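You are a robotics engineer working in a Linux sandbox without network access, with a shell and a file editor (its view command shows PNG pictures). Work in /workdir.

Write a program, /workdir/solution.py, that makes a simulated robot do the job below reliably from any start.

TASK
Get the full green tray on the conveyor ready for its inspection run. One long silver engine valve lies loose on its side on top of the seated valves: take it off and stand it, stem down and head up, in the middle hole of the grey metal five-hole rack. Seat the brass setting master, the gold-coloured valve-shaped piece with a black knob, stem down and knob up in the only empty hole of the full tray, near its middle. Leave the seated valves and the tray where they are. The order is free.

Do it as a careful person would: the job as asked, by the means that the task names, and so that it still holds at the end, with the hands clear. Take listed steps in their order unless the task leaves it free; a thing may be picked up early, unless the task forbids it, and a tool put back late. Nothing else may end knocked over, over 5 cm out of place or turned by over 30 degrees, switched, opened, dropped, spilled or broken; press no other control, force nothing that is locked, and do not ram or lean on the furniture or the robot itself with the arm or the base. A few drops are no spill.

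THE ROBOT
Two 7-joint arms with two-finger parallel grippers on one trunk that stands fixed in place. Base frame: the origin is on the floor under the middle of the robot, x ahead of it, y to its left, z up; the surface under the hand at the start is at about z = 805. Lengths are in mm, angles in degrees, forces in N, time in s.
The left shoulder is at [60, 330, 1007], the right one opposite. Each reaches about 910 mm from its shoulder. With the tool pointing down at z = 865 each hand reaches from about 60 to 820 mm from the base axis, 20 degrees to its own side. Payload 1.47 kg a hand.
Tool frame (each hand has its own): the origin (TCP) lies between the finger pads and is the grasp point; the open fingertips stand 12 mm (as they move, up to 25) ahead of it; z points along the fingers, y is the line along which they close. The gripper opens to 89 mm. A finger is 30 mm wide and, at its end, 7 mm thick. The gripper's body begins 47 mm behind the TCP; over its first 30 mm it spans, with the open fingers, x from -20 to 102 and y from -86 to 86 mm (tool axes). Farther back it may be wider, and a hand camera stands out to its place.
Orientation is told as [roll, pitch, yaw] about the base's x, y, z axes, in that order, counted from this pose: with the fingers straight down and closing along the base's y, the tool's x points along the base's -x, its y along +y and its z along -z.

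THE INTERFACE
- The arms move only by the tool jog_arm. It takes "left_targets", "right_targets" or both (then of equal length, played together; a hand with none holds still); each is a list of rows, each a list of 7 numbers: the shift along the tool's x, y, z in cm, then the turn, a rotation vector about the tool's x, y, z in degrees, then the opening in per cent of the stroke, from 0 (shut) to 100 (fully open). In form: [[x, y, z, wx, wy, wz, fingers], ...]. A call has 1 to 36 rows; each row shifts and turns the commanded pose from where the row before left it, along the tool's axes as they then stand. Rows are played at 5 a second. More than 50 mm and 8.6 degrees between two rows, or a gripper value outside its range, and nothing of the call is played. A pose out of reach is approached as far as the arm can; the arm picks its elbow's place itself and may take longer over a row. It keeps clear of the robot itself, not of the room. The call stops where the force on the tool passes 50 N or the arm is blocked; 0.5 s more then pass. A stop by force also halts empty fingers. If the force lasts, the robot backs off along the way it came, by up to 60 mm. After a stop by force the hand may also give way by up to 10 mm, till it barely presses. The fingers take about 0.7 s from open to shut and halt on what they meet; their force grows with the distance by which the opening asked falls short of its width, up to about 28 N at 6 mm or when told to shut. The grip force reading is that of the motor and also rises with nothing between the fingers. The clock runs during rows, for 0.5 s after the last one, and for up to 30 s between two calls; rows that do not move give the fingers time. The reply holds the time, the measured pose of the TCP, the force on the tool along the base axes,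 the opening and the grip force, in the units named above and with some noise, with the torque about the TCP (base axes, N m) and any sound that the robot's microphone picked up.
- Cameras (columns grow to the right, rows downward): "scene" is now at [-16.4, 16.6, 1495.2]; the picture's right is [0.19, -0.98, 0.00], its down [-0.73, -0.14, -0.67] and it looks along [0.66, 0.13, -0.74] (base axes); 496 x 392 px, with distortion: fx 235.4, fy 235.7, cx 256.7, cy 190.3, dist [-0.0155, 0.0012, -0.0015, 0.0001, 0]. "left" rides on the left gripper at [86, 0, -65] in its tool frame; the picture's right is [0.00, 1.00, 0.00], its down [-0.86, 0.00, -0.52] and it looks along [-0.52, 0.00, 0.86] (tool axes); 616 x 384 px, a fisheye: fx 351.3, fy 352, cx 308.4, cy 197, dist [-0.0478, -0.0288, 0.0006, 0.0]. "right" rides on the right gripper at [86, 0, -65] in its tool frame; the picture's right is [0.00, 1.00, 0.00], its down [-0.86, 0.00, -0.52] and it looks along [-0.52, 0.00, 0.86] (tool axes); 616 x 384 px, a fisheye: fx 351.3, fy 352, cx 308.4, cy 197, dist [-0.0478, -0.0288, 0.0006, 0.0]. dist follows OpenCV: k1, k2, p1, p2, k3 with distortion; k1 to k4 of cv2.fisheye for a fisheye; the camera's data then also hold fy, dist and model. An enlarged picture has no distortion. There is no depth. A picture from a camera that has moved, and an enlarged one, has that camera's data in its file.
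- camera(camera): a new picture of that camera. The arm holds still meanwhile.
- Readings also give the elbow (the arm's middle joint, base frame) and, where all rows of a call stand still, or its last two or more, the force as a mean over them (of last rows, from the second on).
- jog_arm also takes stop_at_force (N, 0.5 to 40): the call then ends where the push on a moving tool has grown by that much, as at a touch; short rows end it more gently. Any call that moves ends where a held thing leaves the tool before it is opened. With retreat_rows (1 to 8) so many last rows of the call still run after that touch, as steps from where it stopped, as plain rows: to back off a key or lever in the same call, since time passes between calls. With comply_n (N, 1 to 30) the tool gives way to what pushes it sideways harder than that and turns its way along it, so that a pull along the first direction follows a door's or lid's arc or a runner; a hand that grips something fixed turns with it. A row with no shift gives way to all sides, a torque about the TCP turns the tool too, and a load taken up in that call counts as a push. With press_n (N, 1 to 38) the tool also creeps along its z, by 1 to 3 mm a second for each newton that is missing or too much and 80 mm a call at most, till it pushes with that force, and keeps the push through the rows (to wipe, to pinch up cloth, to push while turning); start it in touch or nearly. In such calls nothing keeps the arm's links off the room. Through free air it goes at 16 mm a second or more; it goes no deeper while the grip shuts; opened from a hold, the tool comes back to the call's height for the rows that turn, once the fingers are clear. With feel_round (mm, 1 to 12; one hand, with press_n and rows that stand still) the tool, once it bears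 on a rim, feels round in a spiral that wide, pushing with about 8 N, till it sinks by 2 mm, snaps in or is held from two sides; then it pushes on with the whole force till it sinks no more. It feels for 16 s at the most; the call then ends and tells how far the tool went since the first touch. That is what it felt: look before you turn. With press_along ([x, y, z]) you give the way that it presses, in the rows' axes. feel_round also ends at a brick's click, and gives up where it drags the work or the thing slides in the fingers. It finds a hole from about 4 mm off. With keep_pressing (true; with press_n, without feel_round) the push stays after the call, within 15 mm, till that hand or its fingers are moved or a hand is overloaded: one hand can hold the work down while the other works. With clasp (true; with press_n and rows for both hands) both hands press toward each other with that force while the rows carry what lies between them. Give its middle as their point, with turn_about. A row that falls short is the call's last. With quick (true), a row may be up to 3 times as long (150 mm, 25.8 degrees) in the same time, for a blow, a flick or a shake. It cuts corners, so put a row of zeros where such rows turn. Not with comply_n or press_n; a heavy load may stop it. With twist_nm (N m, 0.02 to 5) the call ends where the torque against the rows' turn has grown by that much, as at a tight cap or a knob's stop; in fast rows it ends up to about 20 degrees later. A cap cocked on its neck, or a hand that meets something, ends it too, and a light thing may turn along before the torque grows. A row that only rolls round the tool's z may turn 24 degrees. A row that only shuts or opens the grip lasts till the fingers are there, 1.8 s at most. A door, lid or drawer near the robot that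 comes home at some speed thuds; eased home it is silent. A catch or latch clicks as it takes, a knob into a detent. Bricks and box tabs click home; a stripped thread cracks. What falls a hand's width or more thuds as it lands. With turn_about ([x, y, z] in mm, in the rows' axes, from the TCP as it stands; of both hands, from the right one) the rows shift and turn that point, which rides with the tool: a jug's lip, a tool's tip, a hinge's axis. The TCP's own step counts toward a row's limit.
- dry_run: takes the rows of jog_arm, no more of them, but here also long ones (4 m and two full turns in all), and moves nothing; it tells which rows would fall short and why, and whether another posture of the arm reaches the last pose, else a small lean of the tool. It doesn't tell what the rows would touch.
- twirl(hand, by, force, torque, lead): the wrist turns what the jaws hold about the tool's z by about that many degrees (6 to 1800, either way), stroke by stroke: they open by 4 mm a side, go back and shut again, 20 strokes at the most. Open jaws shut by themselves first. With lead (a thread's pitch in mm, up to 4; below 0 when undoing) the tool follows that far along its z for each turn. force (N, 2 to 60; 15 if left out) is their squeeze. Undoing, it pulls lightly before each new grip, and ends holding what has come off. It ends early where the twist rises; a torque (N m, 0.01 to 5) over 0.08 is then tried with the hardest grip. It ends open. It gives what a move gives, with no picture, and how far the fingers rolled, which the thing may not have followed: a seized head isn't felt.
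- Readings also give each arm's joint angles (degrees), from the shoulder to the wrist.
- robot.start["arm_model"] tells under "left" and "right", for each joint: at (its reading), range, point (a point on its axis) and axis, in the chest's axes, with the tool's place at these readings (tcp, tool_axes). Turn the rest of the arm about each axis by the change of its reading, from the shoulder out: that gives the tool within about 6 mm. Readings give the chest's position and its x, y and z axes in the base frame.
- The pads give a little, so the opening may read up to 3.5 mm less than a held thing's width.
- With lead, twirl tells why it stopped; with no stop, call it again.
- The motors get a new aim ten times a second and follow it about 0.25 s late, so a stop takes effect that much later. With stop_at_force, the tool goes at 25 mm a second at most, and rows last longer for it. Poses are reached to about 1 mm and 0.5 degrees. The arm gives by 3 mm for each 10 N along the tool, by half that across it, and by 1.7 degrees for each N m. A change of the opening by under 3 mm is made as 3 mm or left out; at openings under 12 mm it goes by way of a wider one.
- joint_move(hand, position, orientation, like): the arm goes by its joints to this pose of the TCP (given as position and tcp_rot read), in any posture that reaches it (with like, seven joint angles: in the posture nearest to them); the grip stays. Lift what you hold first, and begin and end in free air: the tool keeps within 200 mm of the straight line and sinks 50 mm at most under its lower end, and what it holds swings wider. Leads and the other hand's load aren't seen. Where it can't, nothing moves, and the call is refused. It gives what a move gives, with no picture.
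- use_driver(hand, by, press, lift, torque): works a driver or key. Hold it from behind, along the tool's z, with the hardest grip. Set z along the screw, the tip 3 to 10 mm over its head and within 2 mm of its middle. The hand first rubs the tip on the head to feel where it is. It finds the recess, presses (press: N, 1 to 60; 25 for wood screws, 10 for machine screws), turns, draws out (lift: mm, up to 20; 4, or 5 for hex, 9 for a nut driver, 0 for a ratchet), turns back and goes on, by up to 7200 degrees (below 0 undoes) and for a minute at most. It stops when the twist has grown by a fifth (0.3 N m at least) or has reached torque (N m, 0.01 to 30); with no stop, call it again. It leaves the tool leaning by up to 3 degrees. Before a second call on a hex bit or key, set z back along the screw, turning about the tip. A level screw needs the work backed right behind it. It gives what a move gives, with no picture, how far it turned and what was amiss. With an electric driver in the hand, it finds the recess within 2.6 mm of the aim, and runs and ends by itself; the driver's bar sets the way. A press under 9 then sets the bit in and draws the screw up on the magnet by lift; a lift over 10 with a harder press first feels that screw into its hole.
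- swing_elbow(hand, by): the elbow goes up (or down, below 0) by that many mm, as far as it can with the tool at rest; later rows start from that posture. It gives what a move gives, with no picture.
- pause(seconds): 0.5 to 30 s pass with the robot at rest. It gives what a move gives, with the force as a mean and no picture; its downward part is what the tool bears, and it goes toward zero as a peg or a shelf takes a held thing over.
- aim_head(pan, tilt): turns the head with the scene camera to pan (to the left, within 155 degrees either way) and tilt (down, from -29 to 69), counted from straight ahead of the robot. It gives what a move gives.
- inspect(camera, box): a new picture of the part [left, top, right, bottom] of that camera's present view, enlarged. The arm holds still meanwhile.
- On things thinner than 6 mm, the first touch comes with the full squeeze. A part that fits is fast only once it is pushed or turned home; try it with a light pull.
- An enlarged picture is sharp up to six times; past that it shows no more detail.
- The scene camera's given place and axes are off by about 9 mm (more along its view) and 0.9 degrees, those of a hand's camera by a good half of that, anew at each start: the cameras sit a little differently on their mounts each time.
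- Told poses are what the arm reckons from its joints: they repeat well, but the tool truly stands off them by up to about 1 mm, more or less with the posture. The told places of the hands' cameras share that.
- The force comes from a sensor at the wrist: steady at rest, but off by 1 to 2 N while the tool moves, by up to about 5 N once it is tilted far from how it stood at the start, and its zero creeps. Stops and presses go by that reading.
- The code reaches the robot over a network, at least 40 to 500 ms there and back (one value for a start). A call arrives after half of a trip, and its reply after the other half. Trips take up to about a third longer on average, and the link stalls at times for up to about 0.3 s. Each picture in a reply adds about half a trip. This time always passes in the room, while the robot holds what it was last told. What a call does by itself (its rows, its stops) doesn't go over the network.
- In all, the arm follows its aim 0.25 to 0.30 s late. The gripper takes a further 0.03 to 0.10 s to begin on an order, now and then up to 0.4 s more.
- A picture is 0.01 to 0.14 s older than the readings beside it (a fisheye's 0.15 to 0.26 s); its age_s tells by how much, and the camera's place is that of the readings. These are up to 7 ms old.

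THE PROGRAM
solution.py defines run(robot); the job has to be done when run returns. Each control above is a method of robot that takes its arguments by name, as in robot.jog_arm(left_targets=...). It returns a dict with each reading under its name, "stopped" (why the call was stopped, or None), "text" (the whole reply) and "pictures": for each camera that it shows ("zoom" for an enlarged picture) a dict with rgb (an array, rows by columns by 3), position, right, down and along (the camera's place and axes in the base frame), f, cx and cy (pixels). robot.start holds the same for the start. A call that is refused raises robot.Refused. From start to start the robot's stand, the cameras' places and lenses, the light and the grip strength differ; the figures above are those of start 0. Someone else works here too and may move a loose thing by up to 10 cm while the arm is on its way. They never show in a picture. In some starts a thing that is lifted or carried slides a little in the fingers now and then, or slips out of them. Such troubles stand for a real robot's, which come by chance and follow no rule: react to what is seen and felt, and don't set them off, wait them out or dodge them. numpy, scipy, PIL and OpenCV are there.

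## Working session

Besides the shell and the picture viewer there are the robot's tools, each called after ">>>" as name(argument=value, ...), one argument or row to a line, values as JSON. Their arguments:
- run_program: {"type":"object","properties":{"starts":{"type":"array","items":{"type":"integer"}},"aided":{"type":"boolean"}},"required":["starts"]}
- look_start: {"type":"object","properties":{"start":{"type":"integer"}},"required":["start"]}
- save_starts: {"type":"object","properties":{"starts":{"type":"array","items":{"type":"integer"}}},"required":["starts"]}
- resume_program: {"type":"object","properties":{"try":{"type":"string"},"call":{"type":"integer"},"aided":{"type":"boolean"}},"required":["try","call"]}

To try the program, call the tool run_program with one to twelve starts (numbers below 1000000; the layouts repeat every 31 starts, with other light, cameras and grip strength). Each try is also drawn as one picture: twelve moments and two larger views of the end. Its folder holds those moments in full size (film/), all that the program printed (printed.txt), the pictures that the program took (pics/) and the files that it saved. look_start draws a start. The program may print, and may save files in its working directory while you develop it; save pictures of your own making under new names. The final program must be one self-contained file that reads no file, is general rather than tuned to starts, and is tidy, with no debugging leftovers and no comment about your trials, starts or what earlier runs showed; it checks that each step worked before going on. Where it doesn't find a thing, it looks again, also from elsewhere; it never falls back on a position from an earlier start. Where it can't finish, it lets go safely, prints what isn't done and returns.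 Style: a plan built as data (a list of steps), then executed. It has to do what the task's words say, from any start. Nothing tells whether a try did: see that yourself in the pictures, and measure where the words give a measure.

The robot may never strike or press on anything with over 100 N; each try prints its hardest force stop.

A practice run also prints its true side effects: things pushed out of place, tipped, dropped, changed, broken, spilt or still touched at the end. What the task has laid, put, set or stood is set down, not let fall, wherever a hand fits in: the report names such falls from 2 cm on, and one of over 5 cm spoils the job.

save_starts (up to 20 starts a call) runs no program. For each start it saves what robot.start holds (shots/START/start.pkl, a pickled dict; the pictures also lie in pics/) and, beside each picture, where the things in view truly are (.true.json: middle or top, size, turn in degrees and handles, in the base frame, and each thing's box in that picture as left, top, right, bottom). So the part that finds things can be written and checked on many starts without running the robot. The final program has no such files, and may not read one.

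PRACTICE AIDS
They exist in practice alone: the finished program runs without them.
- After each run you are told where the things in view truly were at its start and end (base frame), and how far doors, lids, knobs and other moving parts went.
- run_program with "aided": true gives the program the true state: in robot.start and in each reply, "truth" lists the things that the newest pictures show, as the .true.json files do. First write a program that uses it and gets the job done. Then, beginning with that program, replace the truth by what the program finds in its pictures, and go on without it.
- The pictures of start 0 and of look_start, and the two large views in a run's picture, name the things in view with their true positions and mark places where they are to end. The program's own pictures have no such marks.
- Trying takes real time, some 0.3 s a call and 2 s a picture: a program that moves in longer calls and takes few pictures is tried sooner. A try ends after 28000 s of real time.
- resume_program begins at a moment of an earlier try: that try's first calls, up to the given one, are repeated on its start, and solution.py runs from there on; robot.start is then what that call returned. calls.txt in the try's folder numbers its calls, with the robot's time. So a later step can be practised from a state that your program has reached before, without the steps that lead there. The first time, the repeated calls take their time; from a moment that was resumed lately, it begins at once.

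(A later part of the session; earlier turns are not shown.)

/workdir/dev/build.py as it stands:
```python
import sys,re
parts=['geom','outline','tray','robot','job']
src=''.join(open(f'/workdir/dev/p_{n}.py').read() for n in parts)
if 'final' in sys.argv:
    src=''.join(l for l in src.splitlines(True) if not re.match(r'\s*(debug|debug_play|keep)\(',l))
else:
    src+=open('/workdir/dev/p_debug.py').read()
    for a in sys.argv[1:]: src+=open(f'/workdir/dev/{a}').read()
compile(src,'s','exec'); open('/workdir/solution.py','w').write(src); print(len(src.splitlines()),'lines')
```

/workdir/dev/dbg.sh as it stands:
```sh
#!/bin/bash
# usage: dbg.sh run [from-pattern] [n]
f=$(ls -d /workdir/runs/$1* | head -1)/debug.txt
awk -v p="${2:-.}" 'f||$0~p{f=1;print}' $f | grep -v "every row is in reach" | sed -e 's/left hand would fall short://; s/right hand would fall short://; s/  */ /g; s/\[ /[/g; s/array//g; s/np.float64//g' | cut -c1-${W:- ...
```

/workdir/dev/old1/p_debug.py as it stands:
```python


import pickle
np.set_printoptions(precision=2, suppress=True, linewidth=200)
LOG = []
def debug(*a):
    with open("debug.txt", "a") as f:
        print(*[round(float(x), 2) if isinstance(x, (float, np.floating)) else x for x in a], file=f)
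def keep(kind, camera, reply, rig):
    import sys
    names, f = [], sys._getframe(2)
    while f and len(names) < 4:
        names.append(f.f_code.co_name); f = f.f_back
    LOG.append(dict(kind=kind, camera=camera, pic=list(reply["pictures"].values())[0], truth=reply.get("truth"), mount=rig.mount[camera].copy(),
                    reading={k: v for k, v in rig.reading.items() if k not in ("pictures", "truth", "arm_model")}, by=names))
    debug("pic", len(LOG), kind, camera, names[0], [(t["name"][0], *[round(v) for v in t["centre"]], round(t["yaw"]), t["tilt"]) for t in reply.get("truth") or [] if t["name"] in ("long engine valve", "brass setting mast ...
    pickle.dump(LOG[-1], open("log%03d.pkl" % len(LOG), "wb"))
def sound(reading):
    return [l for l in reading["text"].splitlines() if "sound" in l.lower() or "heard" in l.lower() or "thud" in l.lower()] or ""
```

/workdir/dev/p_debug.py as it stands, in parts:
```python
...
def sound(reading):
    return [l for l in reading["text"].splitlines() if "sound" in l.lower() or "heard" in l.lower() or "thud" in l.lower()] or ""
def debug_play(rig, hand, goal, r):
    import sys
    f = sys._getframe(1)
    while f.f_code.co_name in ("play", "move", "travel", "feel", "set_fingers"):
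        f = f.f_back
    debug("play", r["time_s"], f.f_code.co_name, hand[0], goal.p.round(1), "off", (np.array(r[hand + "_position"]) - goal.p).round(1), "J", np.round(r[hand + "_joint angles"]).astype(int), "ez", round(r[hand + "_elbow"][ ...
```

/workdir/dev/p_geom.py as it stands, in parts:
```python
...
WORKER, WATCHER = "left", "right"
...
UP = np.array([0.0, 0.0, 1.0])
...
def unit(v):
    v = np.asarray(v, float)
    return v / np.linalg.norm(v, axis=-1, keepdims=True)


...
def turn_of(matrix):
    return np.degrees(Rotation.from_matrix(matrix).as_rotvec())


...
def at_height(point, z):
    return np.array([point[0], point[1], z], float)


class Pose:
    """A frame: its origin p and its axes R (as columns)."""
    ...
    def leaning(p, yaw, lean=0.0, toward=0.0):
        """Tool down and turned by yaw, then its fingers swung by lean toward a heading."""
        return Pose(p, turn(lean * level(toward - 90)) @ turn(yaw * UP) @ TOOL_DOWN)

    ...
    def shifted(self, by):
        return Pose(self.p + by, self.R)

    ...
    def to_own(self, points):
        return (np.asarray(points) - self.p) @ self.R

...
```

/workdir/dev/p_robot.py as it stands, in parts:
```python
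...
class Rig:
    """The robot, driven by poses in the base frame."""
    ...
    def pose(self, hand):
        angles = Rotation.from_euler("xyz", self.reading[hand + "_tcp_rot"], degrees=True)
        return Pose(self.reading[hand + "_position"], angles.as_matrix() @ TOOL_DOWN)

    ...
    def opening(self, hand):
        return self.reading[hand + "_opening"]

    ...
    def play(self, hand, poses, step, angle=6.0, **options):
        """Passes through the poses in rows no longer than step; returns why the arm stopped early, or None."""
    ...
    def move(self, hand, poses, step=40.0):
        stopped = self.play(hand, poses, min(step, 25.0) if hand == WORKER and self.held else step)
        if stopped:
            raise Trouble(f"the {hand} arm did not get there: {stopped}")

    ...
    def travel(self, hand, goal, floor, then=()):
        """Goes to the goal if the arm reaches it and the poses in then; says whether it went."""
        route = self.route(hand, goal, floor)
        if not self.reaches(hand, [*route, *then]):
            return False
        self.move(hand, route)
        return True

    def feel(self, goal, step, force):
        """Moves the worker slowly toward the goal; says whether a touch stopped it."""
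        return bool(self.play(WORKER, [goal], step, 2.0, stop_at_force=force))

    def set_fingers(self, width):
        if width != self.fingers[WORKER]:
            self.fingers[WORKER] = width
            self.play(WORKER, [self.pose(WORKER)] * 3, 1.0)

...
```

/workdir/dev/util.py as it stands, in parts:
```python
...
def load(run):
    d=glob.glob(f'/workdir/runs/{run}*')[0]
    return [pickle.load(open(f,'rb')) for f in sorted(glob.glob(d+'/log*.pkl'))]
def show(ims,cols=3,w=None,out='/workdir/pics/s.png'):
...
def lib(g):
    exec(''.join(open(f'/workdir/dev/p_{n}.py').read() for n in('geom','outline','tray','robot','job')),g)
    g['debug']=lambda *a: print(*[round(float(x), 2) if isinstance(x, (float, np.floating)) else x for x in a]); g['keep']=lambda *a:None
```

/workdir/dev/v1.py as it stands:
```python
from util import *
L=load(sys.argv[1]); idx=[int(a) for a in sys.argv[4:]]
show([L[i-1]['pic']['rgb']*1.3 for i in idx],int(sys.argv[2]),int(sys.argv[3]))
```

```bash
cd /workdir/dev; python3 - <<'E'
from util import *
L=load('012_start5')
for i,l in enumerate(L,1):
    if 'line_up' in l['by']: print(i,end=' ')
idx=[i for i,l in enumerate(L) if 'line_up' in l['by']]
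show([L[i]['pic']['rgb']*1.4 for i in idx[:4]+[24,25]],3,480)
E
```

```text
23 24 60 61 
```

View /workdir/pics/s.png

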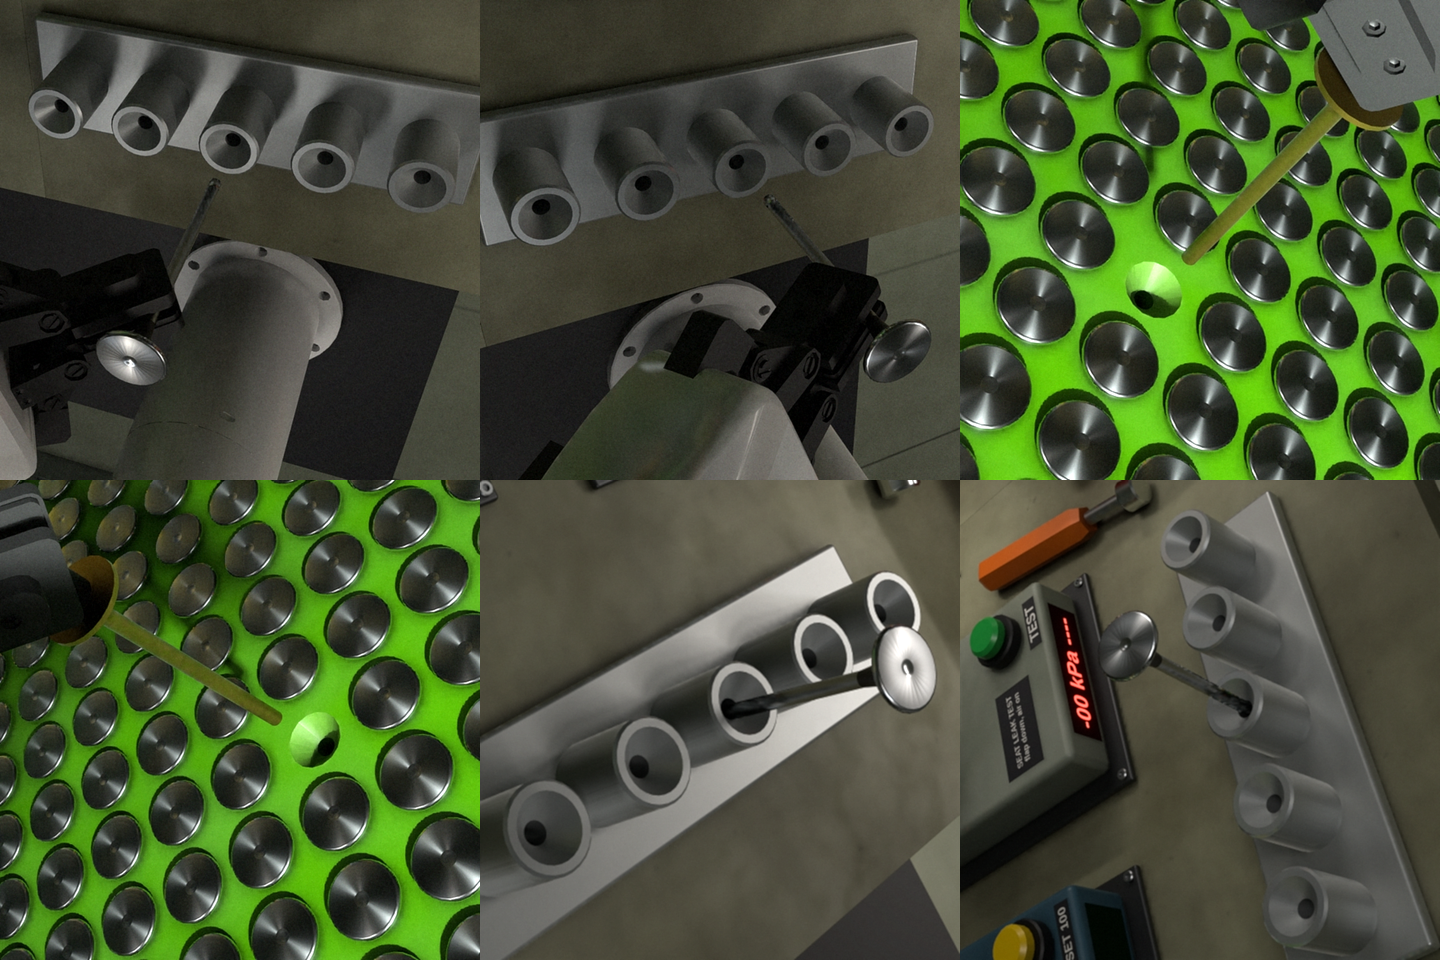

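```bash
cd /workdir/dev; awk '$2>530 && $2<560' ../runs/011_start3/calls.txt | head -14; python3 - <<'E'
from util import *
L=load('011_start3')
print([t for t in L[52]['truth'] if 'long' in t['name']])
E
python3 -c "
from PIL import Image
Image.open('/workdir/start0/pics/000_scene.png').resize((1488,1176),Image.LANCZOS).crop((100,50,1400,900)).save('/workdir/pics/s.png')"
```

```text
285 531.1 s jog_arm
286 533.4 s jog_arm
287 535.1 s jog_arm
288 537.1 s jog_arm
289 537.2 s dry_run
290 539.9 s jog_arm
291 541.6 s jog_arm
292 541.8 s dry_run
293 546.1 s jog_arm
294 547.2 s pause
295 547.3 s inspect
296 547.6 s dry_run
297 547.7 s dry_run
298 547.9 s dry_run
[{'name': 'long engine valve', 'centre': [315.0, -275.0, 926.0], 'size': [28.0, 28.0, 110.0], 'yaw': 40.0, 'tilt': 2, 'foot_top_z': [870.0, 982.0]}]
```

View /workdir/pics/s.png

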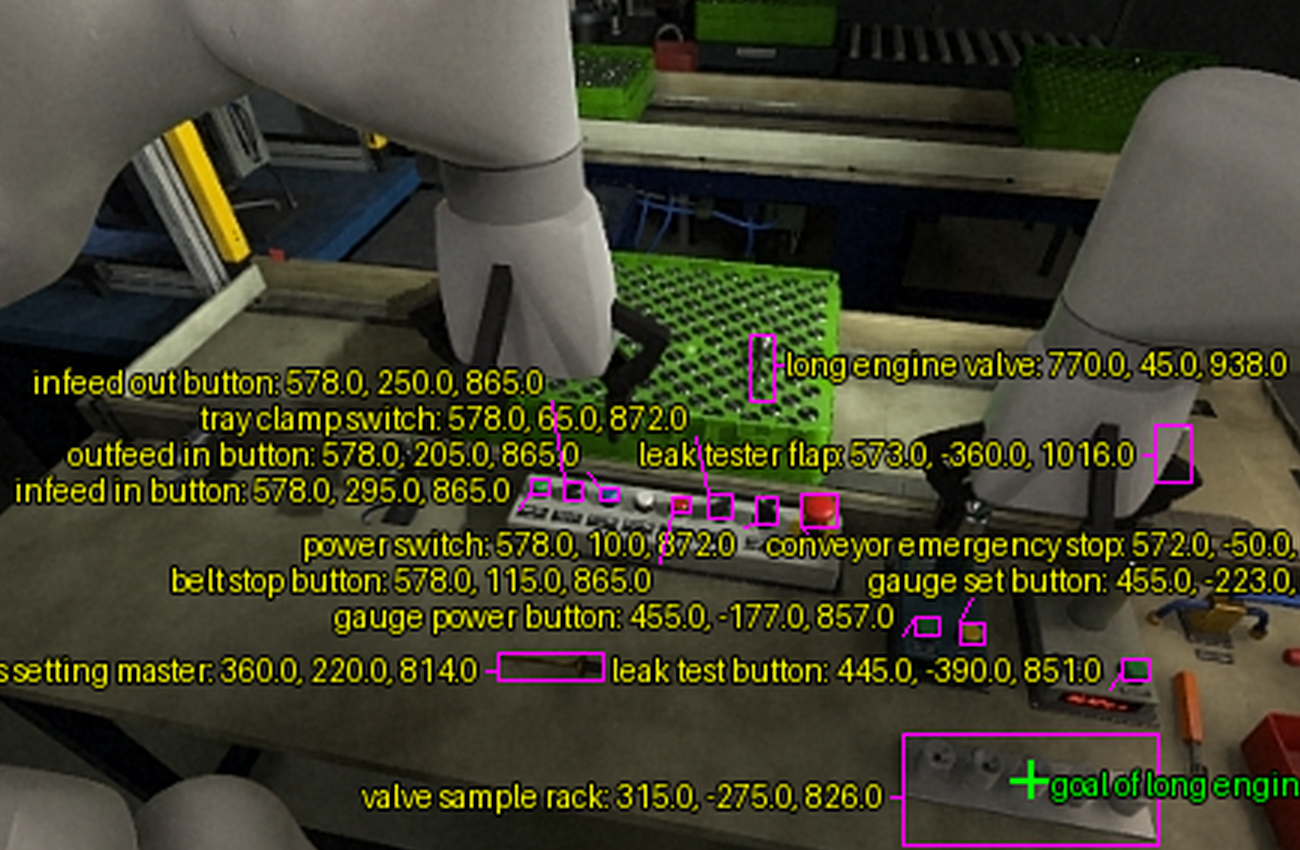

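```bash
cd /workdir/dev; cat > x_deep.py <<'E'

def run(robot):
    rig = Rig(robot); rig.fingers[WORKER] = 0.0
    def where():
        r = robot.camera(camera="left")
        t = [t for t in r["truth"] if "long" in t["name"]]
        p = rig.pose(WORKER)
        if t: print(r["time_s"], "in tool", p.to_own(t[0]["centre"]).round(1), "tilt", t[0]["tilt"], "open", rig.opening(WORKER))
        return t and np.array(t[0]["centre"])
    rig.set_fingers(30.0)
    p = rig.pose(WORKER)
    home = p.shifted(14 * unit(at_height(p.R[:, 2], 0)) + 4 * UP)
    rig.move(WORKER, [home], 5.0)
    for cycle in range(7):
        rig.set_fingers(0.0)
        print("cycle", cycle); where()
        rig.move(WORKER, [home.shifted(55 * UP)], 15.0)
        where()
        low = Pose.leaning([340, 20, 880], 110, 25, -70)
        rig.travel(WORKER, low, 870); where()
        rig.move(WORKER, [low.shifted([0, -150, 0]), low], 25.0); where()
        if rig.opening(WORKER) < 1: return
        rig.travel(WORKER, home.shifted(55 * UP), 870); c = where()
        d = at_height(np.array([315, -275, 0]) - c, 0)
        rig.move(WORKER, [home.shifted(55 * UP + d)], 15.0)
        rig.feel(home.shifted(d - 2 * UP), 5.0, 4.0)
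        rig.set_fingers(30.0)
        rig.move(WORKER, [home], 5.0)
E
python3 build.py x_deep.py
```

```text
1328 lines
```

>>> resume_program(
  try="011_start3",
  call=286,
  aided=true,
)

```text
start 3: the program crashed; ended at 539 s after 4 calls; force stops 0; side effects: sample long is still touched; picture: runs/013_start3/film.png
truly, at the start (base frame, mm): long engine valve middle [770.0, 45.0, 938.0], turned 180.0 degrees; third rack hole top [315.0, -275.0, 813.0], turned 0.0 degrees; brass setting master middle [360.0, 220.0, 814.0], turned 0.0 degrees; gauge power button middle [455.0, -177.0, 857.0], slid to -0.0 (shut 0.0, open 4.0); gauge set button middle [455.0, -223.0, 857.0], slid to -0.0 (shut 0.0, open 4.0); outfeed out button middle [578.0, 160.0, 865.0], slid to -0.0 (shut 0.0, open 4.0); belt stop button middle [578.0, 115.0, 865.0], slid to -0.0 (shut 0.0, open 4.0); leak tester flap middle [573.0, -360.0, 1016.0], turned to 100.0 degrees (shut 0.0, open 100.0); outfeed in button middle [578.0, 205.0, 865.0], slid to -0.0 (shut 0.0, open 4.0); tray clamp switch middle [578.0, 65.0, 872.0], turned to 0.0 degrees (shut 0.0, open 90.0); valve sample rack middle [315.0, -275.0, 826.0], turned 0.0 degrees; infeed out button middle [578.0, 250.0, 865.0], slid to -0.0 (shut 0.0, open 4.0); power switch middle [578.0, 10.0, 872.0], turned to 90.0 degrees (shut 0.0, open 90.0); conveyor emergency stop middle [572.0, -50.0, 893.0], slid to 0.0 (shut 0.0, open 8.0); infeed in button middle [578.0, 295.0, 865.0], slid to -0.0 (shut 0.0, open 4.0); leak test button middle [445.0, -390.0, 851.0], slid to -0.0 (shut 0.0, open 4.0)
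truly, at the end (base frame, mm): long engine valve middle [313.0, -269.0, 871.0], turned 44.0 degrees; third rack hole top [315.0, -273.0, 813.0], turned 0.0 degrees; brass setting master middle [360.0, 220.0, 814.0], turned 0.0 degrees; valve sample rack middle [315.0, -273.0, 826.0], turned 0.0 degrees; gauge set button middle [455.0, -223.0, 857.0], slid to -0.0 (shut 0.0, open 4.0); gauge power button middle [455.0, -177.0, 857.0], slid to -0.0 (shut 0.0, open 4.0); leak test button middle [445.0, -390.0, 851.0], slid to -0.0 (shut 0.0, open 4.0); magnetic lifter middle [413.0, -454.0, 814.0], turned 80.0 degrees; leak tester flap middle [573.0, -360.0, 1016.0], turned to 100.0 degrees (shut 0.0, open 100.0); reject bin middle [330.0, -550.0, 835.0], turned 2.0 degrees; conveyor emergency stop middle [572.0, -50.0, 893.0], slid to 0.0 (shut 0.0, open 8.0); air lever middle [550.0, -540.0, 871.0], turned to 90.0 degrees (shut 0.0, open 90.0); engine valve middle [679.0, -3.0, 882.0], turned 0.0 degrees; engine valve middle [702.0, -26.0, 882.0], turned 0.0 degrees; engine valve middle [678.0, 45.0, 882.0], turned 0.0 degrees; engine valve middle [702.0, 21.0, 882.0], turned 0.0 degrees
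truly, parts that move: gauge power button slides from 0 (shut) to 4 (open) mm: -0 at the start, -0 to -0 on the way, -0 at the end; gauge set button slides from 0 (shut) to 4 (open) mm: -0 at the start, -0 to -0 on the way, -0 at the end; outfeed out button slides from 0 (shut) to 4 (open) mm: -0 at the start, -0 to -0 on the way, -0 at the end; belt stop button slides from 0 (shut) to 4 (open) mm: -0 at the start, -0 to -0 on the way, -0 at the end; leak tester flap turns from 0 (shut) to 100 (open) degrees: 100 at the start, 100 to 100 on the way, 100 at the end; outfeed in button slides from 0 (shut) to 4 (open) mm: -0 at the start, -0 to -0 on the way, -0 at the end; tray clamp switch turns from 0 (shut) to 90 (open) degrees: 0 at the start, 0 to 0 on the way, 0 at the end; infeed out button slides from 0 (shut) to 4 (open) mm: -0 at the start, -0 to -0 on the way, -0 at the end
cycle 0
Traceback (most recent call last):
  File "solution.py", line 1316, in run
    print("cycle", cycle); where()
                           ~~~~~^^
  File "solution.py", line 1308, in where
    if t: print(r["time_s"], "in tool", p.to_own(t[0]["centre"]).round(1), "tilt", t[0]["tilt"], "open", rig.opening(WORKER))
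                ~^^^^^^^^^^
KeyError: 'time_s'
```

```bash
cd /workdir/dev; sed -i 's/print(r\["time_s"\]/print(rig.reading["time_s"]/' x_deep.py
python3 - <<'E'
s=open('/workdir/dev/x_deep.py').read()
s=s.replace('''    rig.set_fingers(30.0)
    p = rig.pose(WORKER)
''','''    rig.set_fingers(9.0)
    p = rig.pose(WORKER)
''').replace('''        rig.feel(home.shifted(d - 2 * UP), 5.0, 4.0)
        rig.set_fingers(30.0)''','''        rig.feel(home.shifted(d - 2 * UP), 5.0, 4.0)
        rig.set_fingers(12.0)''').replace("14 * unit","18 * unit")
open('/workdir/dev/x_deep.py','w').write(s)
E
python3 build.py x_deep.py
```

```text
1328 lines
```

>>> resume_program(
  try="011_start3",
  call=286,
  aided=true,
)

```text
start 3: the program crashed; ended at 545 s after 10 calls; force stops 0; side effects: sample long is still touched; picture: runs/014_start3/film.png
truly, at the start (base frame, mm): long engine valve middle [770.0, 45.0, 938.0], turned 180.0 degrees; third rack hole top [315.0, -275.0, 813.0], turned 0.0 degrees; brass setting master middle [360.0, 220.0, 814.0], turned 0.0 degrees; gauge power button middle [455.0, -177.0, 857.0], slid to -0.0 (shut 0.0, open 4.0); gauge set button middle [455.0, -223.0, 857.0], slid to -0.0 (shut 0.0, open 4.0); outfeed out button middle [578.0, 160.0, 865.0], slid to -0.0 (shut 0.0, open 4.0); belt stop button middle [578.0, 115.0, 865.0], slid to -0.0 (shut 0.0, open 4.0); leak tester flap middle [573.0, -360.0, 1016.0], turned to 100.0 degrees (shut 0.0, open 100.0); outfeed in button middle [578.0, 205.0, 865.0], slid to -0.0 (shut 0.0, open 4.0); tray clamp switch middle [578.0, 65.0, 872.0], turned to 0.0 degrees (shut 0.0, open 90.0); valve sample rack middle [315.0, -275.0, 826.0], turned 0.0 degrees;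 infeed out button middle [578.0, 250.0, 865.0], slid to -0.0 (shut 0.0, open 4.0); power switch middle [578.0, 10.0, 872.0], turned to 90.0 degrees (shut 0.0, open 90.0); conveyor emergency stop middle [572.0, -50.0, 893.0], slid to 0.0 (shut 0.0, open 8.0); infeed in button middle [578.0, 295.0, 865.0], slid to -0.0 (shut 0.0, open 4.0); leak test button middle [445.0, -390.0, 851.0], slid to -0.0 (shut 0.0, open 4.0)
truly, at the end (base frame, mm): long engine valve middle [335.0, -83.0, 848.0], turned 31.0 degrees; third rack hole top [316.0, -277.0, 813.0], turned 0.0 degrees; brass setting master middle [360.0, 220.0, 814.0], turned 0.0 degrees; gauge power button middle [455.0, -177.0, 857.0], slid to -0.0 (shut 0.0, open 4.0); gauge set button middle [455.0, -223.0, 857.0], slid to -0.0 (shut 0.0, open 4.0); valve sample rack middle [316.0, -277.0, 826.0], turned 0.0 degrees; conveyor emergency stop middle [572.0, -50.0, 893.0], slid to 0.0 (shut 0.0, open 8.0); power switch middle [578.0, 10.0, 872.0], turned to 90.0 degrees (shut 0.0, open 90.0); leak tester flap middle [573.0, -360.0, 1016.0], turned to 100.0 degrees (shut 0.0, open 100.0); tray clamp switch middle [578.0, 65.0, 872.0], turned to 0.0 degrees (shut 0.0, open 90.0); leak test button middle [445.0, -390.0, 851.0], slid to -0.0 (shut 0.0, open 4.0); belt stop button middle [578.0, 115.0, 865.0], slid to -0.0 (shut 0.0, open 4.0); outfeed out button middle [578.0, 160.0, 865.0], slid to -0.0 (shut 0.0, open 4.0); engine valve middle [679.0, -3.0, 882.0], turned 0.0 degrees; engine valve middle [702.0, -26.0, 882.0], turned 0.0 degrees; magnetic lifter middle [413.0, -454.0, 814.0], turned 80.0 degrees
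truly, parts that move: gauge power button slides from 0 (shut) to 4 (open) mm: -0 at the start, -0 to -0 on the way, -0 at the end; gauge set button slides from 0 (shut) to 4 (open) mm: -0 at the start, -0 to -0 on the way, -0 at the end; outfeed out button slides from 0 (shut) to 4 (open) mm: -0 at the start, -0 to -0 on the way, -0 at the end; belt stop button slides from 0 (shut) to 4 (open) mm: -0 at the start, -0 to -0 on the way, -0 at the end; leak tester flap turns from 0 (shut) to 100 (open) degrees: 100 at the start, 100 to 100 on the way, 100 at the end; outfeed in button slides from 0 (shut) to 4 (open) mm: -0 at the start, -0 to -0 on the way, -0 at the end; tray clamp switch turns from 0 (shut) to 90 (open) degrees: 0 at the start, 0 to 0 on the way, 0 at the end; infeed out button slides from 0 (shut) to 4 (open) mm: -0 at the start, -0 to -0 on the way, -0 at the end
cycle 0
537.6 in tool [-25.3   0.1  22.4] tilt 7 open 5.2
539.3 in tool [-24.8   0.7  22.7] tilt 7 open 5.2
542.8 in tool [-25.3   0.4  23.1] tilt 39 open 5.2
Traceback (most recent call last):
  File "solution.py", line 1321, in run
    rig.move(WORKER, [low.shifted([0, -150, 0]), low], 25.0); where()
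    ~~~~~~~~^^^^^^^^^^^^^^^^^^^^^^^^^^^^^^^^^^^^^^^^^^^^^^^^
  File "solution.py", line 698, in move
    raise Trouble(f"the {hand} arm did not get there: {stopped}")
<run_path>.Trouble: the left arm did not get there: it fell short
```

```bash
cd /workdir/dev; sed -i 's/Pose.leaning(\[340, 20, 880\], 110, 25, -70)/Pose.leaning([330, 20, 880], 90, 25, 90)/; s/low.shifted(\[0, -150, 0\]), low\]/low.shifted([80, 50, 0]), low.shifted([0, -50, 0]), low]/' x_deep.py; python3 build.py x_deep.py
```

```text
1328 lines
```

>>> resume_program(
  try="011_start3",
  call=286,
  aided=true,
)

```text
start 3: the program crashed; ended at 546 s after 10 calls; force stops 0; side effects: sample long is still touched; picture: runs/015_start3/film.png
truly, at the start (base frame, mm): long engine valve middle [770.0, 45.0, 938.0], turned 180.0 degrees; third rack hole top [315.0, -275.0, 813.0], turned 0.0 degrees; brass setting master middle [360.0, 220.0, 814.0], turned 0.0 degrees; gauge power button middle [455.0, -177.0, 857.0], slid to -0.0 (shut 0.0, open 4.0); gauge set button middle [455.0, -223.0, 857.0], slid to -0.0 (shut 0.0, open 4.0); outfeed out button middle [578.0, 160.0, 865.0], slid to -0.0 (shut 0.0, open 4.0); belt stop button middle [578.0, 115.0, 865.0], slid to -0.0 (shut 0.0, open 4.0); leak tester flap middle [573.0, -360.0, 1016.0], turned to 100.0 degrees (shut 0.0, open 100.0); outfeed in button middle [578.0, 205.0, 865.0], slid to -0.0 (shut 0.0, open 4.0); tray clamp switch middle [578.0, 65.0, 872.0], turned to 0.0 degrees (shut 0.0, open 90.0); valve sample rack middle [315.0, -275.0, 826.0], turned 0.0 degrees; infeed out button middle [578.0, 250.0, 865.0], slid to -0.0 (shut 0.0, open 4.0); power switch middle [578.0, 10.0, 872.0], turned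 to 90.0 degrees (shut 0.0, open 90.0); conveyor emergency stop middle [572.0, -50.0, 893.0], slid to 0.0 (shut 0.0, open 8.0); infeed in button middle [578.0, 295.0, 865.0], slid to -0.0 (shut 0.0, open 4.0); leak test button middle [445.0, -390.0, 851.0], slid to -0.0 (shut 0.0, open 4.0)
truly, at the end (base frame, mm): long engine valve middle [352.0, 69.0, 868.0], turned -1.0 degrees; third rack hole top [316.0, -277.0, 813.0], turned 0.0 degrees; brass setting master middle [360.0, 220.0, 814.0], turned 0.0 degrees; power switch middle [578.0, 10.0, 872.0], turned to 90.0 degrees (shut 0.0, open 90.0); tray clamp switch middle [578.0, 65.0, 872.0], turned to 0.0 degrees (shut 0.0, open 90.0); gauge power button middle [455.0, -177.0, 857.0], slid to -0.0 (shut 0.0, open 4.0); conveyor emergency stop middle [572.0, -50.0, 893.0], slid to 0.0 (shut 0.0, open 8.0); belt stop button middle [578.0, 115.0, 865.0], slid to -0.0 (shut 0.0, open 4.0); gauge set button middle [455.0, -223.0, 857.0], slid to -0.0 (shut 0.0, open 4.0); outfeed out button middle [578.0, 160.0, 865.0], slid to -0.0 (shut 0.0, open 4.0); leak tester flap middle [573.0, -360.0, 1016.0], turned to 100.0 degrees (shut 0.0, open 100.0); outfeed in button middle [578.0, 205.0, 865.0], slid to -0.0 (shut 0.0, open 4.0); infeed out button middle [578.0, 250.0, 865.0], slid to -0.0 (shut 0.0, open 4.0); valve sample rack middle [316.0, -277.0, 826.0], turned 0.0 degrees; leak test button middle [445.0, -390.0, 851.0], slid to -0.0 (shut 0.0, open 4.0); infeed in button middle [578.0, 295.0, 865.0], slid to -0.0 (shut 0.0, open 4.0)
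truly, parts that move: gauge power button slides from 0 (shut) to 4 (open) mm: -0 at the start, -0 to -0 on the way, -0 at the end; gauge set button slides from 0 (shut) to 4 (open) mm: -0 at the start, -0 to -0 on the way, -0 at the end; outfeed out button slides from 0 (shut) to 4 (open) mm: -0 at the start, -0 to -0 on the way, -0 at the end; belt stop button slides from 0 (shut) to 4 (open) mm: -0 at the start, -0 to -0 on the way, -0 at the end; leak tester flap turns from 0 (shut) to 100 (open) degrees: 100 at the start, 100 to 100 on the way, 100 at the end; outfeed in button slides from 0 (shut) to 4 (open) mm: -0 at the start, -0 to -0 on the way, -0 at the end; tray clamp switch turns from 0 (shut) to 90 (open) degrees: 0 at the start, 0 to 0 on the way, 0 at the end; infeed out button slides from 0 (shut) to 4 (open) mm: -0 at the start, -0 to -0 on the way, -0 at the end
cycle 0
537.6 in tool [-25.3   0.1  22.4] tilt 7 open 5.2
539.5 in tool [-27.4   0.1  26.6] tilt 10 open 5.5
544.6 in tool [-26.9   0.4  26.8] tilt 92 open 5.5
Traceback (most recent call last):
  File "solution.py", line 1321, in run
    rig.move(WORKER, [low.shifted([80, 50, 0]), low.shifted([0, -50, 0]), low], 25.0); where()
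    ~~~~~~~~^^^^^^^^^^^^^^^^^^^^^^^^^^^^^^^^^^^^^^^^^^^^^^^^^^^^^^^^^^^^^^^^^^^^^^^^^
  File "solution.py", line 698, in move
    raise Trouble(f"the {hand} arm did not get there: {stopped}")
<run_path>.Trouble: the left arm did not get there: it fell short
```

```bash
cd /workdir/dev; W=220 ./dbg.sh 015_start3 . 20;  W=260 ./dbg.sh 011_start3 "^held \[-17.95" 14
```

```text
play 534.7 run l [309.1 -259.2 900.1] off [-0.1 0.1 -0.5] J [18 32 49 112 -146 15 124] ez 1238 F [-0.3, 1.3, 0.0] open 8.0 
play 536.1 run l [316. -275.7 903.6] off [0.4 1. -1.2] J [21 34 46 108 -142 14 120] ez 1230 F [-0.4, 3.0, -2.1] open 8.0 
play 537.6 run l [316.4 -274.7 902.4] off [-0.3 -1.4 1. ] J [21 34 46 108 -142 14 120] ez 1230 F [-1.2, 2.2, 0.0] open 5.2 
play 539.5 run l [316. -275.7 958.6] off [-0.3 -0.2 0.8] J [25 25 41 107 -130 7 114] ez 1255 F [0.0, 1.0, -0.2] open 5.5 
play 544.6 run l [330. 20. 880.] off [0.3 0.3 -0.1] J [2 20 59 116 -29 79 -15] ez 1272 F [-0.6, 0.5, -0.2] open 5.5 
play 545.9 run l [330. 20. 880.] off [21.7 13.6 0.8] J [0 20 58 116 -30 78 -18] ez 1273 F [-0.4, 0.1, -0.3] open 5.5 awk: warning: escape sequence `\[' treated as plain `['
awk: cmd. line:1: (FILENAME=/workdir/runs/011_start3/debug.txt FNR=1) fatal: invalid regexp: unbalanced [: /^held [-17.95/
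```

```bash
cd /workdir/dev; cat ../runs/015_start3/calls.txt | tail -12; W=260 ./dbg.sh 011_start3 "^held .-17.95" 12; python3 - <<'E'
s=open('/workdir/dev/p_debug.py').read()
s=s.replace('''r["stopped"] or "", sound(r))''','''r["stopped"] or "", sound(r), [l for l in r["text"].splitlines() if not l.startswith(("left_", "right_", "time_s", "chest", "head pan"))] or "")''')
open('/workdir/dev/p_debug.py','w').write(s)
s=open('/workdir/dev/x_deep.py').read()
s=s.replace("rig.move(WORKER, [low.shifted([80, 50, 0]), low.shifted([0, -50, 0]), low], 25.0)","print(rig.play(WORKER, [low.shifted([80, 50, 0]), low.shifted([0, -50, 0]), low], 25.0))")
open('/workdir/dev/x_deep.py','w').write(s)
E
python3 build.py x_deep.py
```

```text
285 531.1 s jog_arm
286 533.4 s jog_arm
287 534.7 s jog_arm
288 536.1 s jog_arm
289 537.6 s jog_arm
290 537.8 s camera
291 539.5 s jog_arm
292 539.6 s camera
293 539.8 s dry_run
294 544.6 s jog_arm
295 544.7 s camera
296 545.9 s jog_arm
held [-17.95 0.45 25.91] [-0.85 0. 0.52]
play 671.8 close_on l [351.9 147.5 863.1] off [-0.3 0.2 0.3] J [-82 -65 92 112 -138 -74 82] ez 1129 F [-0.3, 0.6, -0.3] open 12.0 
dry left [808. 146. 959.] 530 row 8, 9, 10, 11 (row 8: the arm is stretched; short by 31.0 mm and 6.0 degrees; another posture of the arm reaches the last pose)
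dry left [806. 143. 959.] 521 row 9, 10 (row 9: the arm is stretched; short by 56.0 mm and 13.0 degrees; another posture of the arm reaches the last pose)
dry left [805. 138. 959.] 524 row 9, 10, 11, 12 (row 9: the arm is stretched; short by 35.0 mm and 9.0 degrees; another posture of the arm reaches the last pose)
dry left [808. 146. 959.] 535 row 8, 9, 10, 11 (row 8: the arm is stretched; short by 56.0 mm and 12.0 degrees; another posture of the arm reaches the last pose)
TROUBLE seat the brass master in the tray's empty hole the hole is out of reach
dry left [808. 146. 959.] 530 row 8, 9, 10, 11 (row 8: the arm is stretched; short by 31.0 mm and 6.0 degrees; another posture of the arm reaches the last pose)
dry left [806. 143. 959.] 521 row 9, 10 (row 9: the arm is stretched; short by 56.0 mm and 13.0 degrees; another posture of the arm reaches the last pose)
dry left [805. 138. 959.] 524 row 9, 10, 11, 12 (row 9: the arm is stretched; short by 35.0 mm and 9.0 degrees; another posture of the arm reaches the last pose)
dry left [808. 146. 959.] 535 row 8, 9, 10, 11 (row 8: the arm is stretched; short by 56.0 mm and 12.0 degrees; another posture of the arm reaches the last pose)
TROUBLE seat the brass master in the tray's empty hole the hole is out of reach
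1328 lines
```

>>> resume_program(
  try="011_start3",
  call=286,
  aided=true,
)

```text
start 3: the program crashed; ended at 550 s after 13 calls; force stops 0; side effects: none; picture: runs/016_start3/film.png
truly, at the start (base frame, mm): long engine valve middle [770.0, 45.0, 938.0], turned 180.0 degrees; third rack hole top [315.0, -275.0, 813.0], turned 0.0 degrees; brass setting master middle [360.0, 220.0, 814.0], turned 0.0 degrees; gauge power button middle [455.0, -177.0, 857.0], slid to -0.0 (shut 0.0, open 4.0); gauge set button middle [455.0, -223.0, 857.0], slid to -0.0 (shut 0.0, open 4.0); outfeed out button middle [578.0, 160.0, 865.0], slid to -0.0 (shut 0.0, open 4.0); belt stop button middle [578.0, 115.0, 865.0], slid to -0.0 (shut 0.0, open 4.0); leak tester flap middle [573.0, -360.0, 1016.0], turned to 100.0 degrees (shut 0.0, open 100.0); outfeed in button middle [578.0, 205.0, 865.0], slid to -0.0 (shut 0.0, open 4.0); tray clamp switch middle [578.0, 65.0, 872.0], turned to 0.0 degrees (shut 0.0, open 90.0); valve sample rack middle [315.0, -275.0, 826.0], turned 0.0 degrees; infeed out button middle [578.0, 250.0, 865.0], slid to -0.0 (shut 0.0, open 4.0); power switch middle [578.0, 10.0, 872.0], turned to 90.0 degrees (shut 0.0, open 90.0); conveyor emergency stop middle [572.0, -50.0, 893.0], slid to 0.0 (shut 0.0, open 8.0); infeed in button middle [578.0, 295.0, 865.0], slid to -0.0 (shut 0.0, open 4.0); leak test button middle [445.0, -390.0, 851.0], slid to -0.0 (shut 0.0, open 4.0)
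truly, at the end (base frame, mm): long engine valve middle [317.0, -119.0, 817.0], turned 35.0 degrees; third rack hole top [316.0, -277.0, 813.0], turned 0.0 degrees; brass setting master middle [360.0, 220.0, 814.0], turned 0.0 degrees; valve sample rack middle [316.0, -277.0, 826.0], turned 0.0 degrees; gauge power button middle [455.0, -177.0, 857.0], slid to -0.0 (shut 0.0, open 4.0); gauge set button middle [455.0, -223.0, 857.0], slid to -0.0 (shut 0.0, open 4.0); leak test button middle [445.0, -390.0, 851.0], slid to -0.0 (shut 0.0, open 4.0); leak tester flap middle [573.0, -360.0, 1016.0], turned to 100.0 degrees (shut 0.0, open 100.0); conveyor emergency stop middle [572.0, -50.0, 893.0], slid to 0.0 (shut 0.0, open 8.0); magnetic lifter middle [413.0, -454.0, 814.0], turned 80.0 degrees; tray clamp switch middle [578.0, 65.0, 872.0], turned to 0.0 degrees (shut 0.0, open 90.0); engine valve middle [679.0, -3.0, 882.0], turned 0.0 degrees; reject bin middle [330.0, -550.0, 835.0], turned 2.0 degrees; engine valve middle [702.0, -26.0, 882.0], turned 0.0 degrees; engine valve middle [678.0, 45.0, 882.0], turned 0.0 degrees; belt stop button middle [578.0, 115.0, 865.0], slid to -0.0 (shut 0.0, open 4.0)
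truly, parts that move: gauge power button slides from 0 (shut) to 4 (open) mm: -0 at the start, -0 to -0 on the way, -0 at the end; gauge set button slides from 0 (shut) to 4 (open) mm: -0 at the start, -0 to -0 on the way, -0 at the end; outfeed out button slides from 0 (shut) to 4 (open) mm: -0 at the start, -0 to -0 on the way, -0 at the end; belt stop button slides from 0 (shut) to 4 (open) mm: -0 at the start, -0 to -0 on the way, -0 at the end; leak tester flap turns from 0 (shut) to 100 (open) degrees: 100 at the start, 100 to 100 on the way, 100 at the end; outfeed in button slides from 0 (shut) to 4 (open) mm: -0 at the start, -0 to -0 on the way, -0 at the end; tray clamp switch turns from 0 (shut) to 90 (open) degrees: 0 at the start, 0 to 0 on the way, 0 at the end; infeed out button slides from 0 (shut) to 4 (open) mm: -0 at the start, -0 to -0 on the way, -0 at the end
cycle 0
537.6 in tool [-25.3   0.1  22.4] tilt 7 open 5.2
539.5 in tool [-25.6  -0.2  23.1] tilt 7 open 5.2
544.6 in tool [-25.1  -0.5  23. ] tilt 89 open 5.2
it fell short
545.9 in tool [-24.9   0.3  22.5] tilt 89 open 5.2
Traceback (most recent call last):
  File "solution.py", line 1323, in run
    rig.travel(WORKER, home.shifted(55 * UP), 870); c = where()
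    ~~~~~~~~~~^^^^^^^^^^^^^^^^^^^^^^^^^^^^^^^^^^^^
  File "solution.py", line 711, in travel
    self.move(hand, route)
    ~~~~~~~~~^^^^^^^^^^^^^
  File "solution.py", line 698, in move
    raise Trouble(f"the {hand} arm did not get there: {stopped}")
<run_path>.Trouble: the left arm did not get there: stopped in row 14 (left hand): the held thing left the tool; the commanded pose is now the measured one
```

```bash
cd /workdir/dev; W=400 ./dbg.sh 016_start3 . 20 | tail -4; python3 - <<'E'
from util import *
lib(globals())
low = Pose.leaning([330, 20, 880], 90, 25, 90)
poses=[low.shifted([80, 50, 0]), low.shifted([0, -50, 0]), low]
fine=[]
for a, b in zip([low, *poses], poses):
    shift, twist = b.p - a.p, turn_of(a.R.T @ b.R)
    count = int(max(np.linalg.norm(shift) / 25, np.linalg.norm(twist) / 6) - 1e-6) + 1
    print(count)
E
```

```text
play 539.5 run l [316. -275.7 958.6] off [-0.7 -0.2 0.4] J [25 25 41 107 -130 7 114] ez 1255 F [0.1, 0.8, -0.3] open 5.2 ["left joints allow a turn about the tool's z of: [350.0, -130.0]"]
play 544.6 run l [330. 20. 880.] off [0.4 -0.5 0.2] J [2 20 59 116 -29 79 -15] ez 1272 F [-0.1, 0.2, 0.2] open 5.2 ["left joints allow a turn about the tool's z of: [180.0, -200.0]"]
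play 545.9 run l [330. 20. 880.] off [21.2 13.9 -0.1] J [0 20 58 116 -30 78 -18] ez 1273 F [-0.5, 0.3, 0.0] open 5.2 ['left hand out of reach, approached as far as the arm can: row 2 (row 2: the arm would meet the other arm; short by 22.0 mm and 0.0 degrees)', "left joints allow a turn about the tool's z of: [90.0, -190.0]"]
play 549.7 run l [316. -275.7 958.6] off [10.8 88. -22.4] J [8 12 53 127 -35 13 15] ez 1286 F [-0.3, 0.9, -0.1] open 0.0 stopped in row 14 (left hand): the held thing left the tool; the commanded pose is now the measured one ['heard: thud'] ["left joints allow a turn about the tool's z of: [210.0, -180.0]", 'heard: thud', 'stopped in row 14 (left hand): the held thing left the tool; the commanded 
4
6
2
```

```bash
cd /workdir/dev; W=150 ./dbg.sh 011_start3 "TROUBLE" 75 | grep -v "^play\|^dry\|find_rack\|^seat\|^rack"; python3 v1.py 011_start3 3 500 21 22 23 31 34 36
```

```text
TROUBLE stand the loose valve in the rack's middle hole the long valve slipped out of the fingers
pic 21 zoom left overview [('l', 638, 52, 945, 66, 93), ('b', 360, 220, 814, 0, 83)]
spot long valve [606.7 10.75 809. ] 63.0 0.54
 fit [(([578.6 , -52.52, 821.33]), ([618.64, 49.15, 808.66]), 0.38), (([628.41, 75.79, 821.21]), ([590.51, -26.64, 808.11]), 0.5)]
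colour long valve 83.28 80.51 0.02
pic 22 zoom left find [('l', 638, 52, 945, 66, 93), ('b', 360, 220, 814, 0, 83)]
pic 23 zoom left find [('l', 638, 52, 945, 66, 93), ('b', 360, 220, 814, 0, 83)]
best_fit [630.09 77.83 821.74] [595.76 -25.83 808.5 ] 0.01 free [630.3 76.78 826.26] [596.44 -26.83 811.46] 0.07
found long valve [630.09 77.83 821.74] [595.76 -25.83 808.5 ] 0.01
TROUBLE stand the loose valve in the rack's middle hole the long valve is no longer where it was seen
pic 26 zoom left overview [('l', 638, 52, 945, 66, 93), ('b', 360, 220, 814, 0, 83)]
spot long valve [691.46 56.58 809. ] 159.0 0.65
 fit [(([736.28, 29.8 , 819.5 ]), ([639.27, 79.97, 806.4 ]), 0.66), (([624.14, 86.35, 820.96]), ([722.28, 38.21, 808.71]), 0.57)]
colour long valve 198.06 202.73 -0.01
pic 27 zoom left find [('l', 638, 52, 945, 66, 93), ('b', 360, 220, 814, 0, 83)]
pic 28 zoom left find [('l', 638, 52, 945, 66, 93), ('b', 360, 220, 814, 0, 83)]
best_fit [727.33 23.65 819. ] [637.25 85.5 806.3 ] 0.08 free [733.2 34.2 813.13] [634.39 81.4 802.68] 0.02
found long valve [727.33 23.65 819. ] [637.25 85.5 806.3 ] 0.08
TROUBLE stand the loose valve in the rack's middle hole the long valve is no longer where it was seen
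pic 31 zoom left overview [('l', 638, 52, 945, 66, 93), ('b', 360, 220, 814, 0, 83)]
spot long valve [654.78 41.88 933. ] 153.0 0.27
 fit [(([687.57, 27.68, 939.97]), ([587.28, 71.85, 930.42]), 0.74), (([582.7 , 78.53, 945.17]), ([680.02, 28.63, 933.34]), 0.48)]
colour long valve 99.17 100.51 -0.01
pic 32 zoom left find [('l', 638, 52, 945, 66, 93), ('b', 360, 220, 814, 0, 83)]
pic 33 zoom left find [('l', 638, 52, 945, 66, 93), ('b', 360, 220, 814, 0, 83)]
best_fit [687.67 26.63 941.02] [589.07 74.46 931.47] 0.2 free [687.1 27.83 944.43] [587.95 75.39 941.86] 0.39
found long valve [687.1 27.83 944.43] [587.95 75.39 941.86] 0.39
pic 34 left left find_rest [('l', 638, 52, 945, 66, 93), ('b', 360, 220, 814, 0, 83), ('v', 315, -275, 826, 0, 0)]
rest 193 62.73 [308.52 50. 805. ]
grips [(0.0, 0.0, (0, 1, 0)), (1.0, 0.0, (-15, 1, 0)), (1.0, 0.0, (0, -1, 0)), (2.0, 0.0, (-30, 1, 0))]
pic 35 zoom left pick [('l', 638, 52, 945, 66, 93), ('b', 360, 220, 814, 0, 83)]
hover (0, 1, 0) [687.46 27.44 944.05] [587.98 74.36 942.11] 0.73
held [38.12 0.01 23.55] [-1. -0. 0.02]
```

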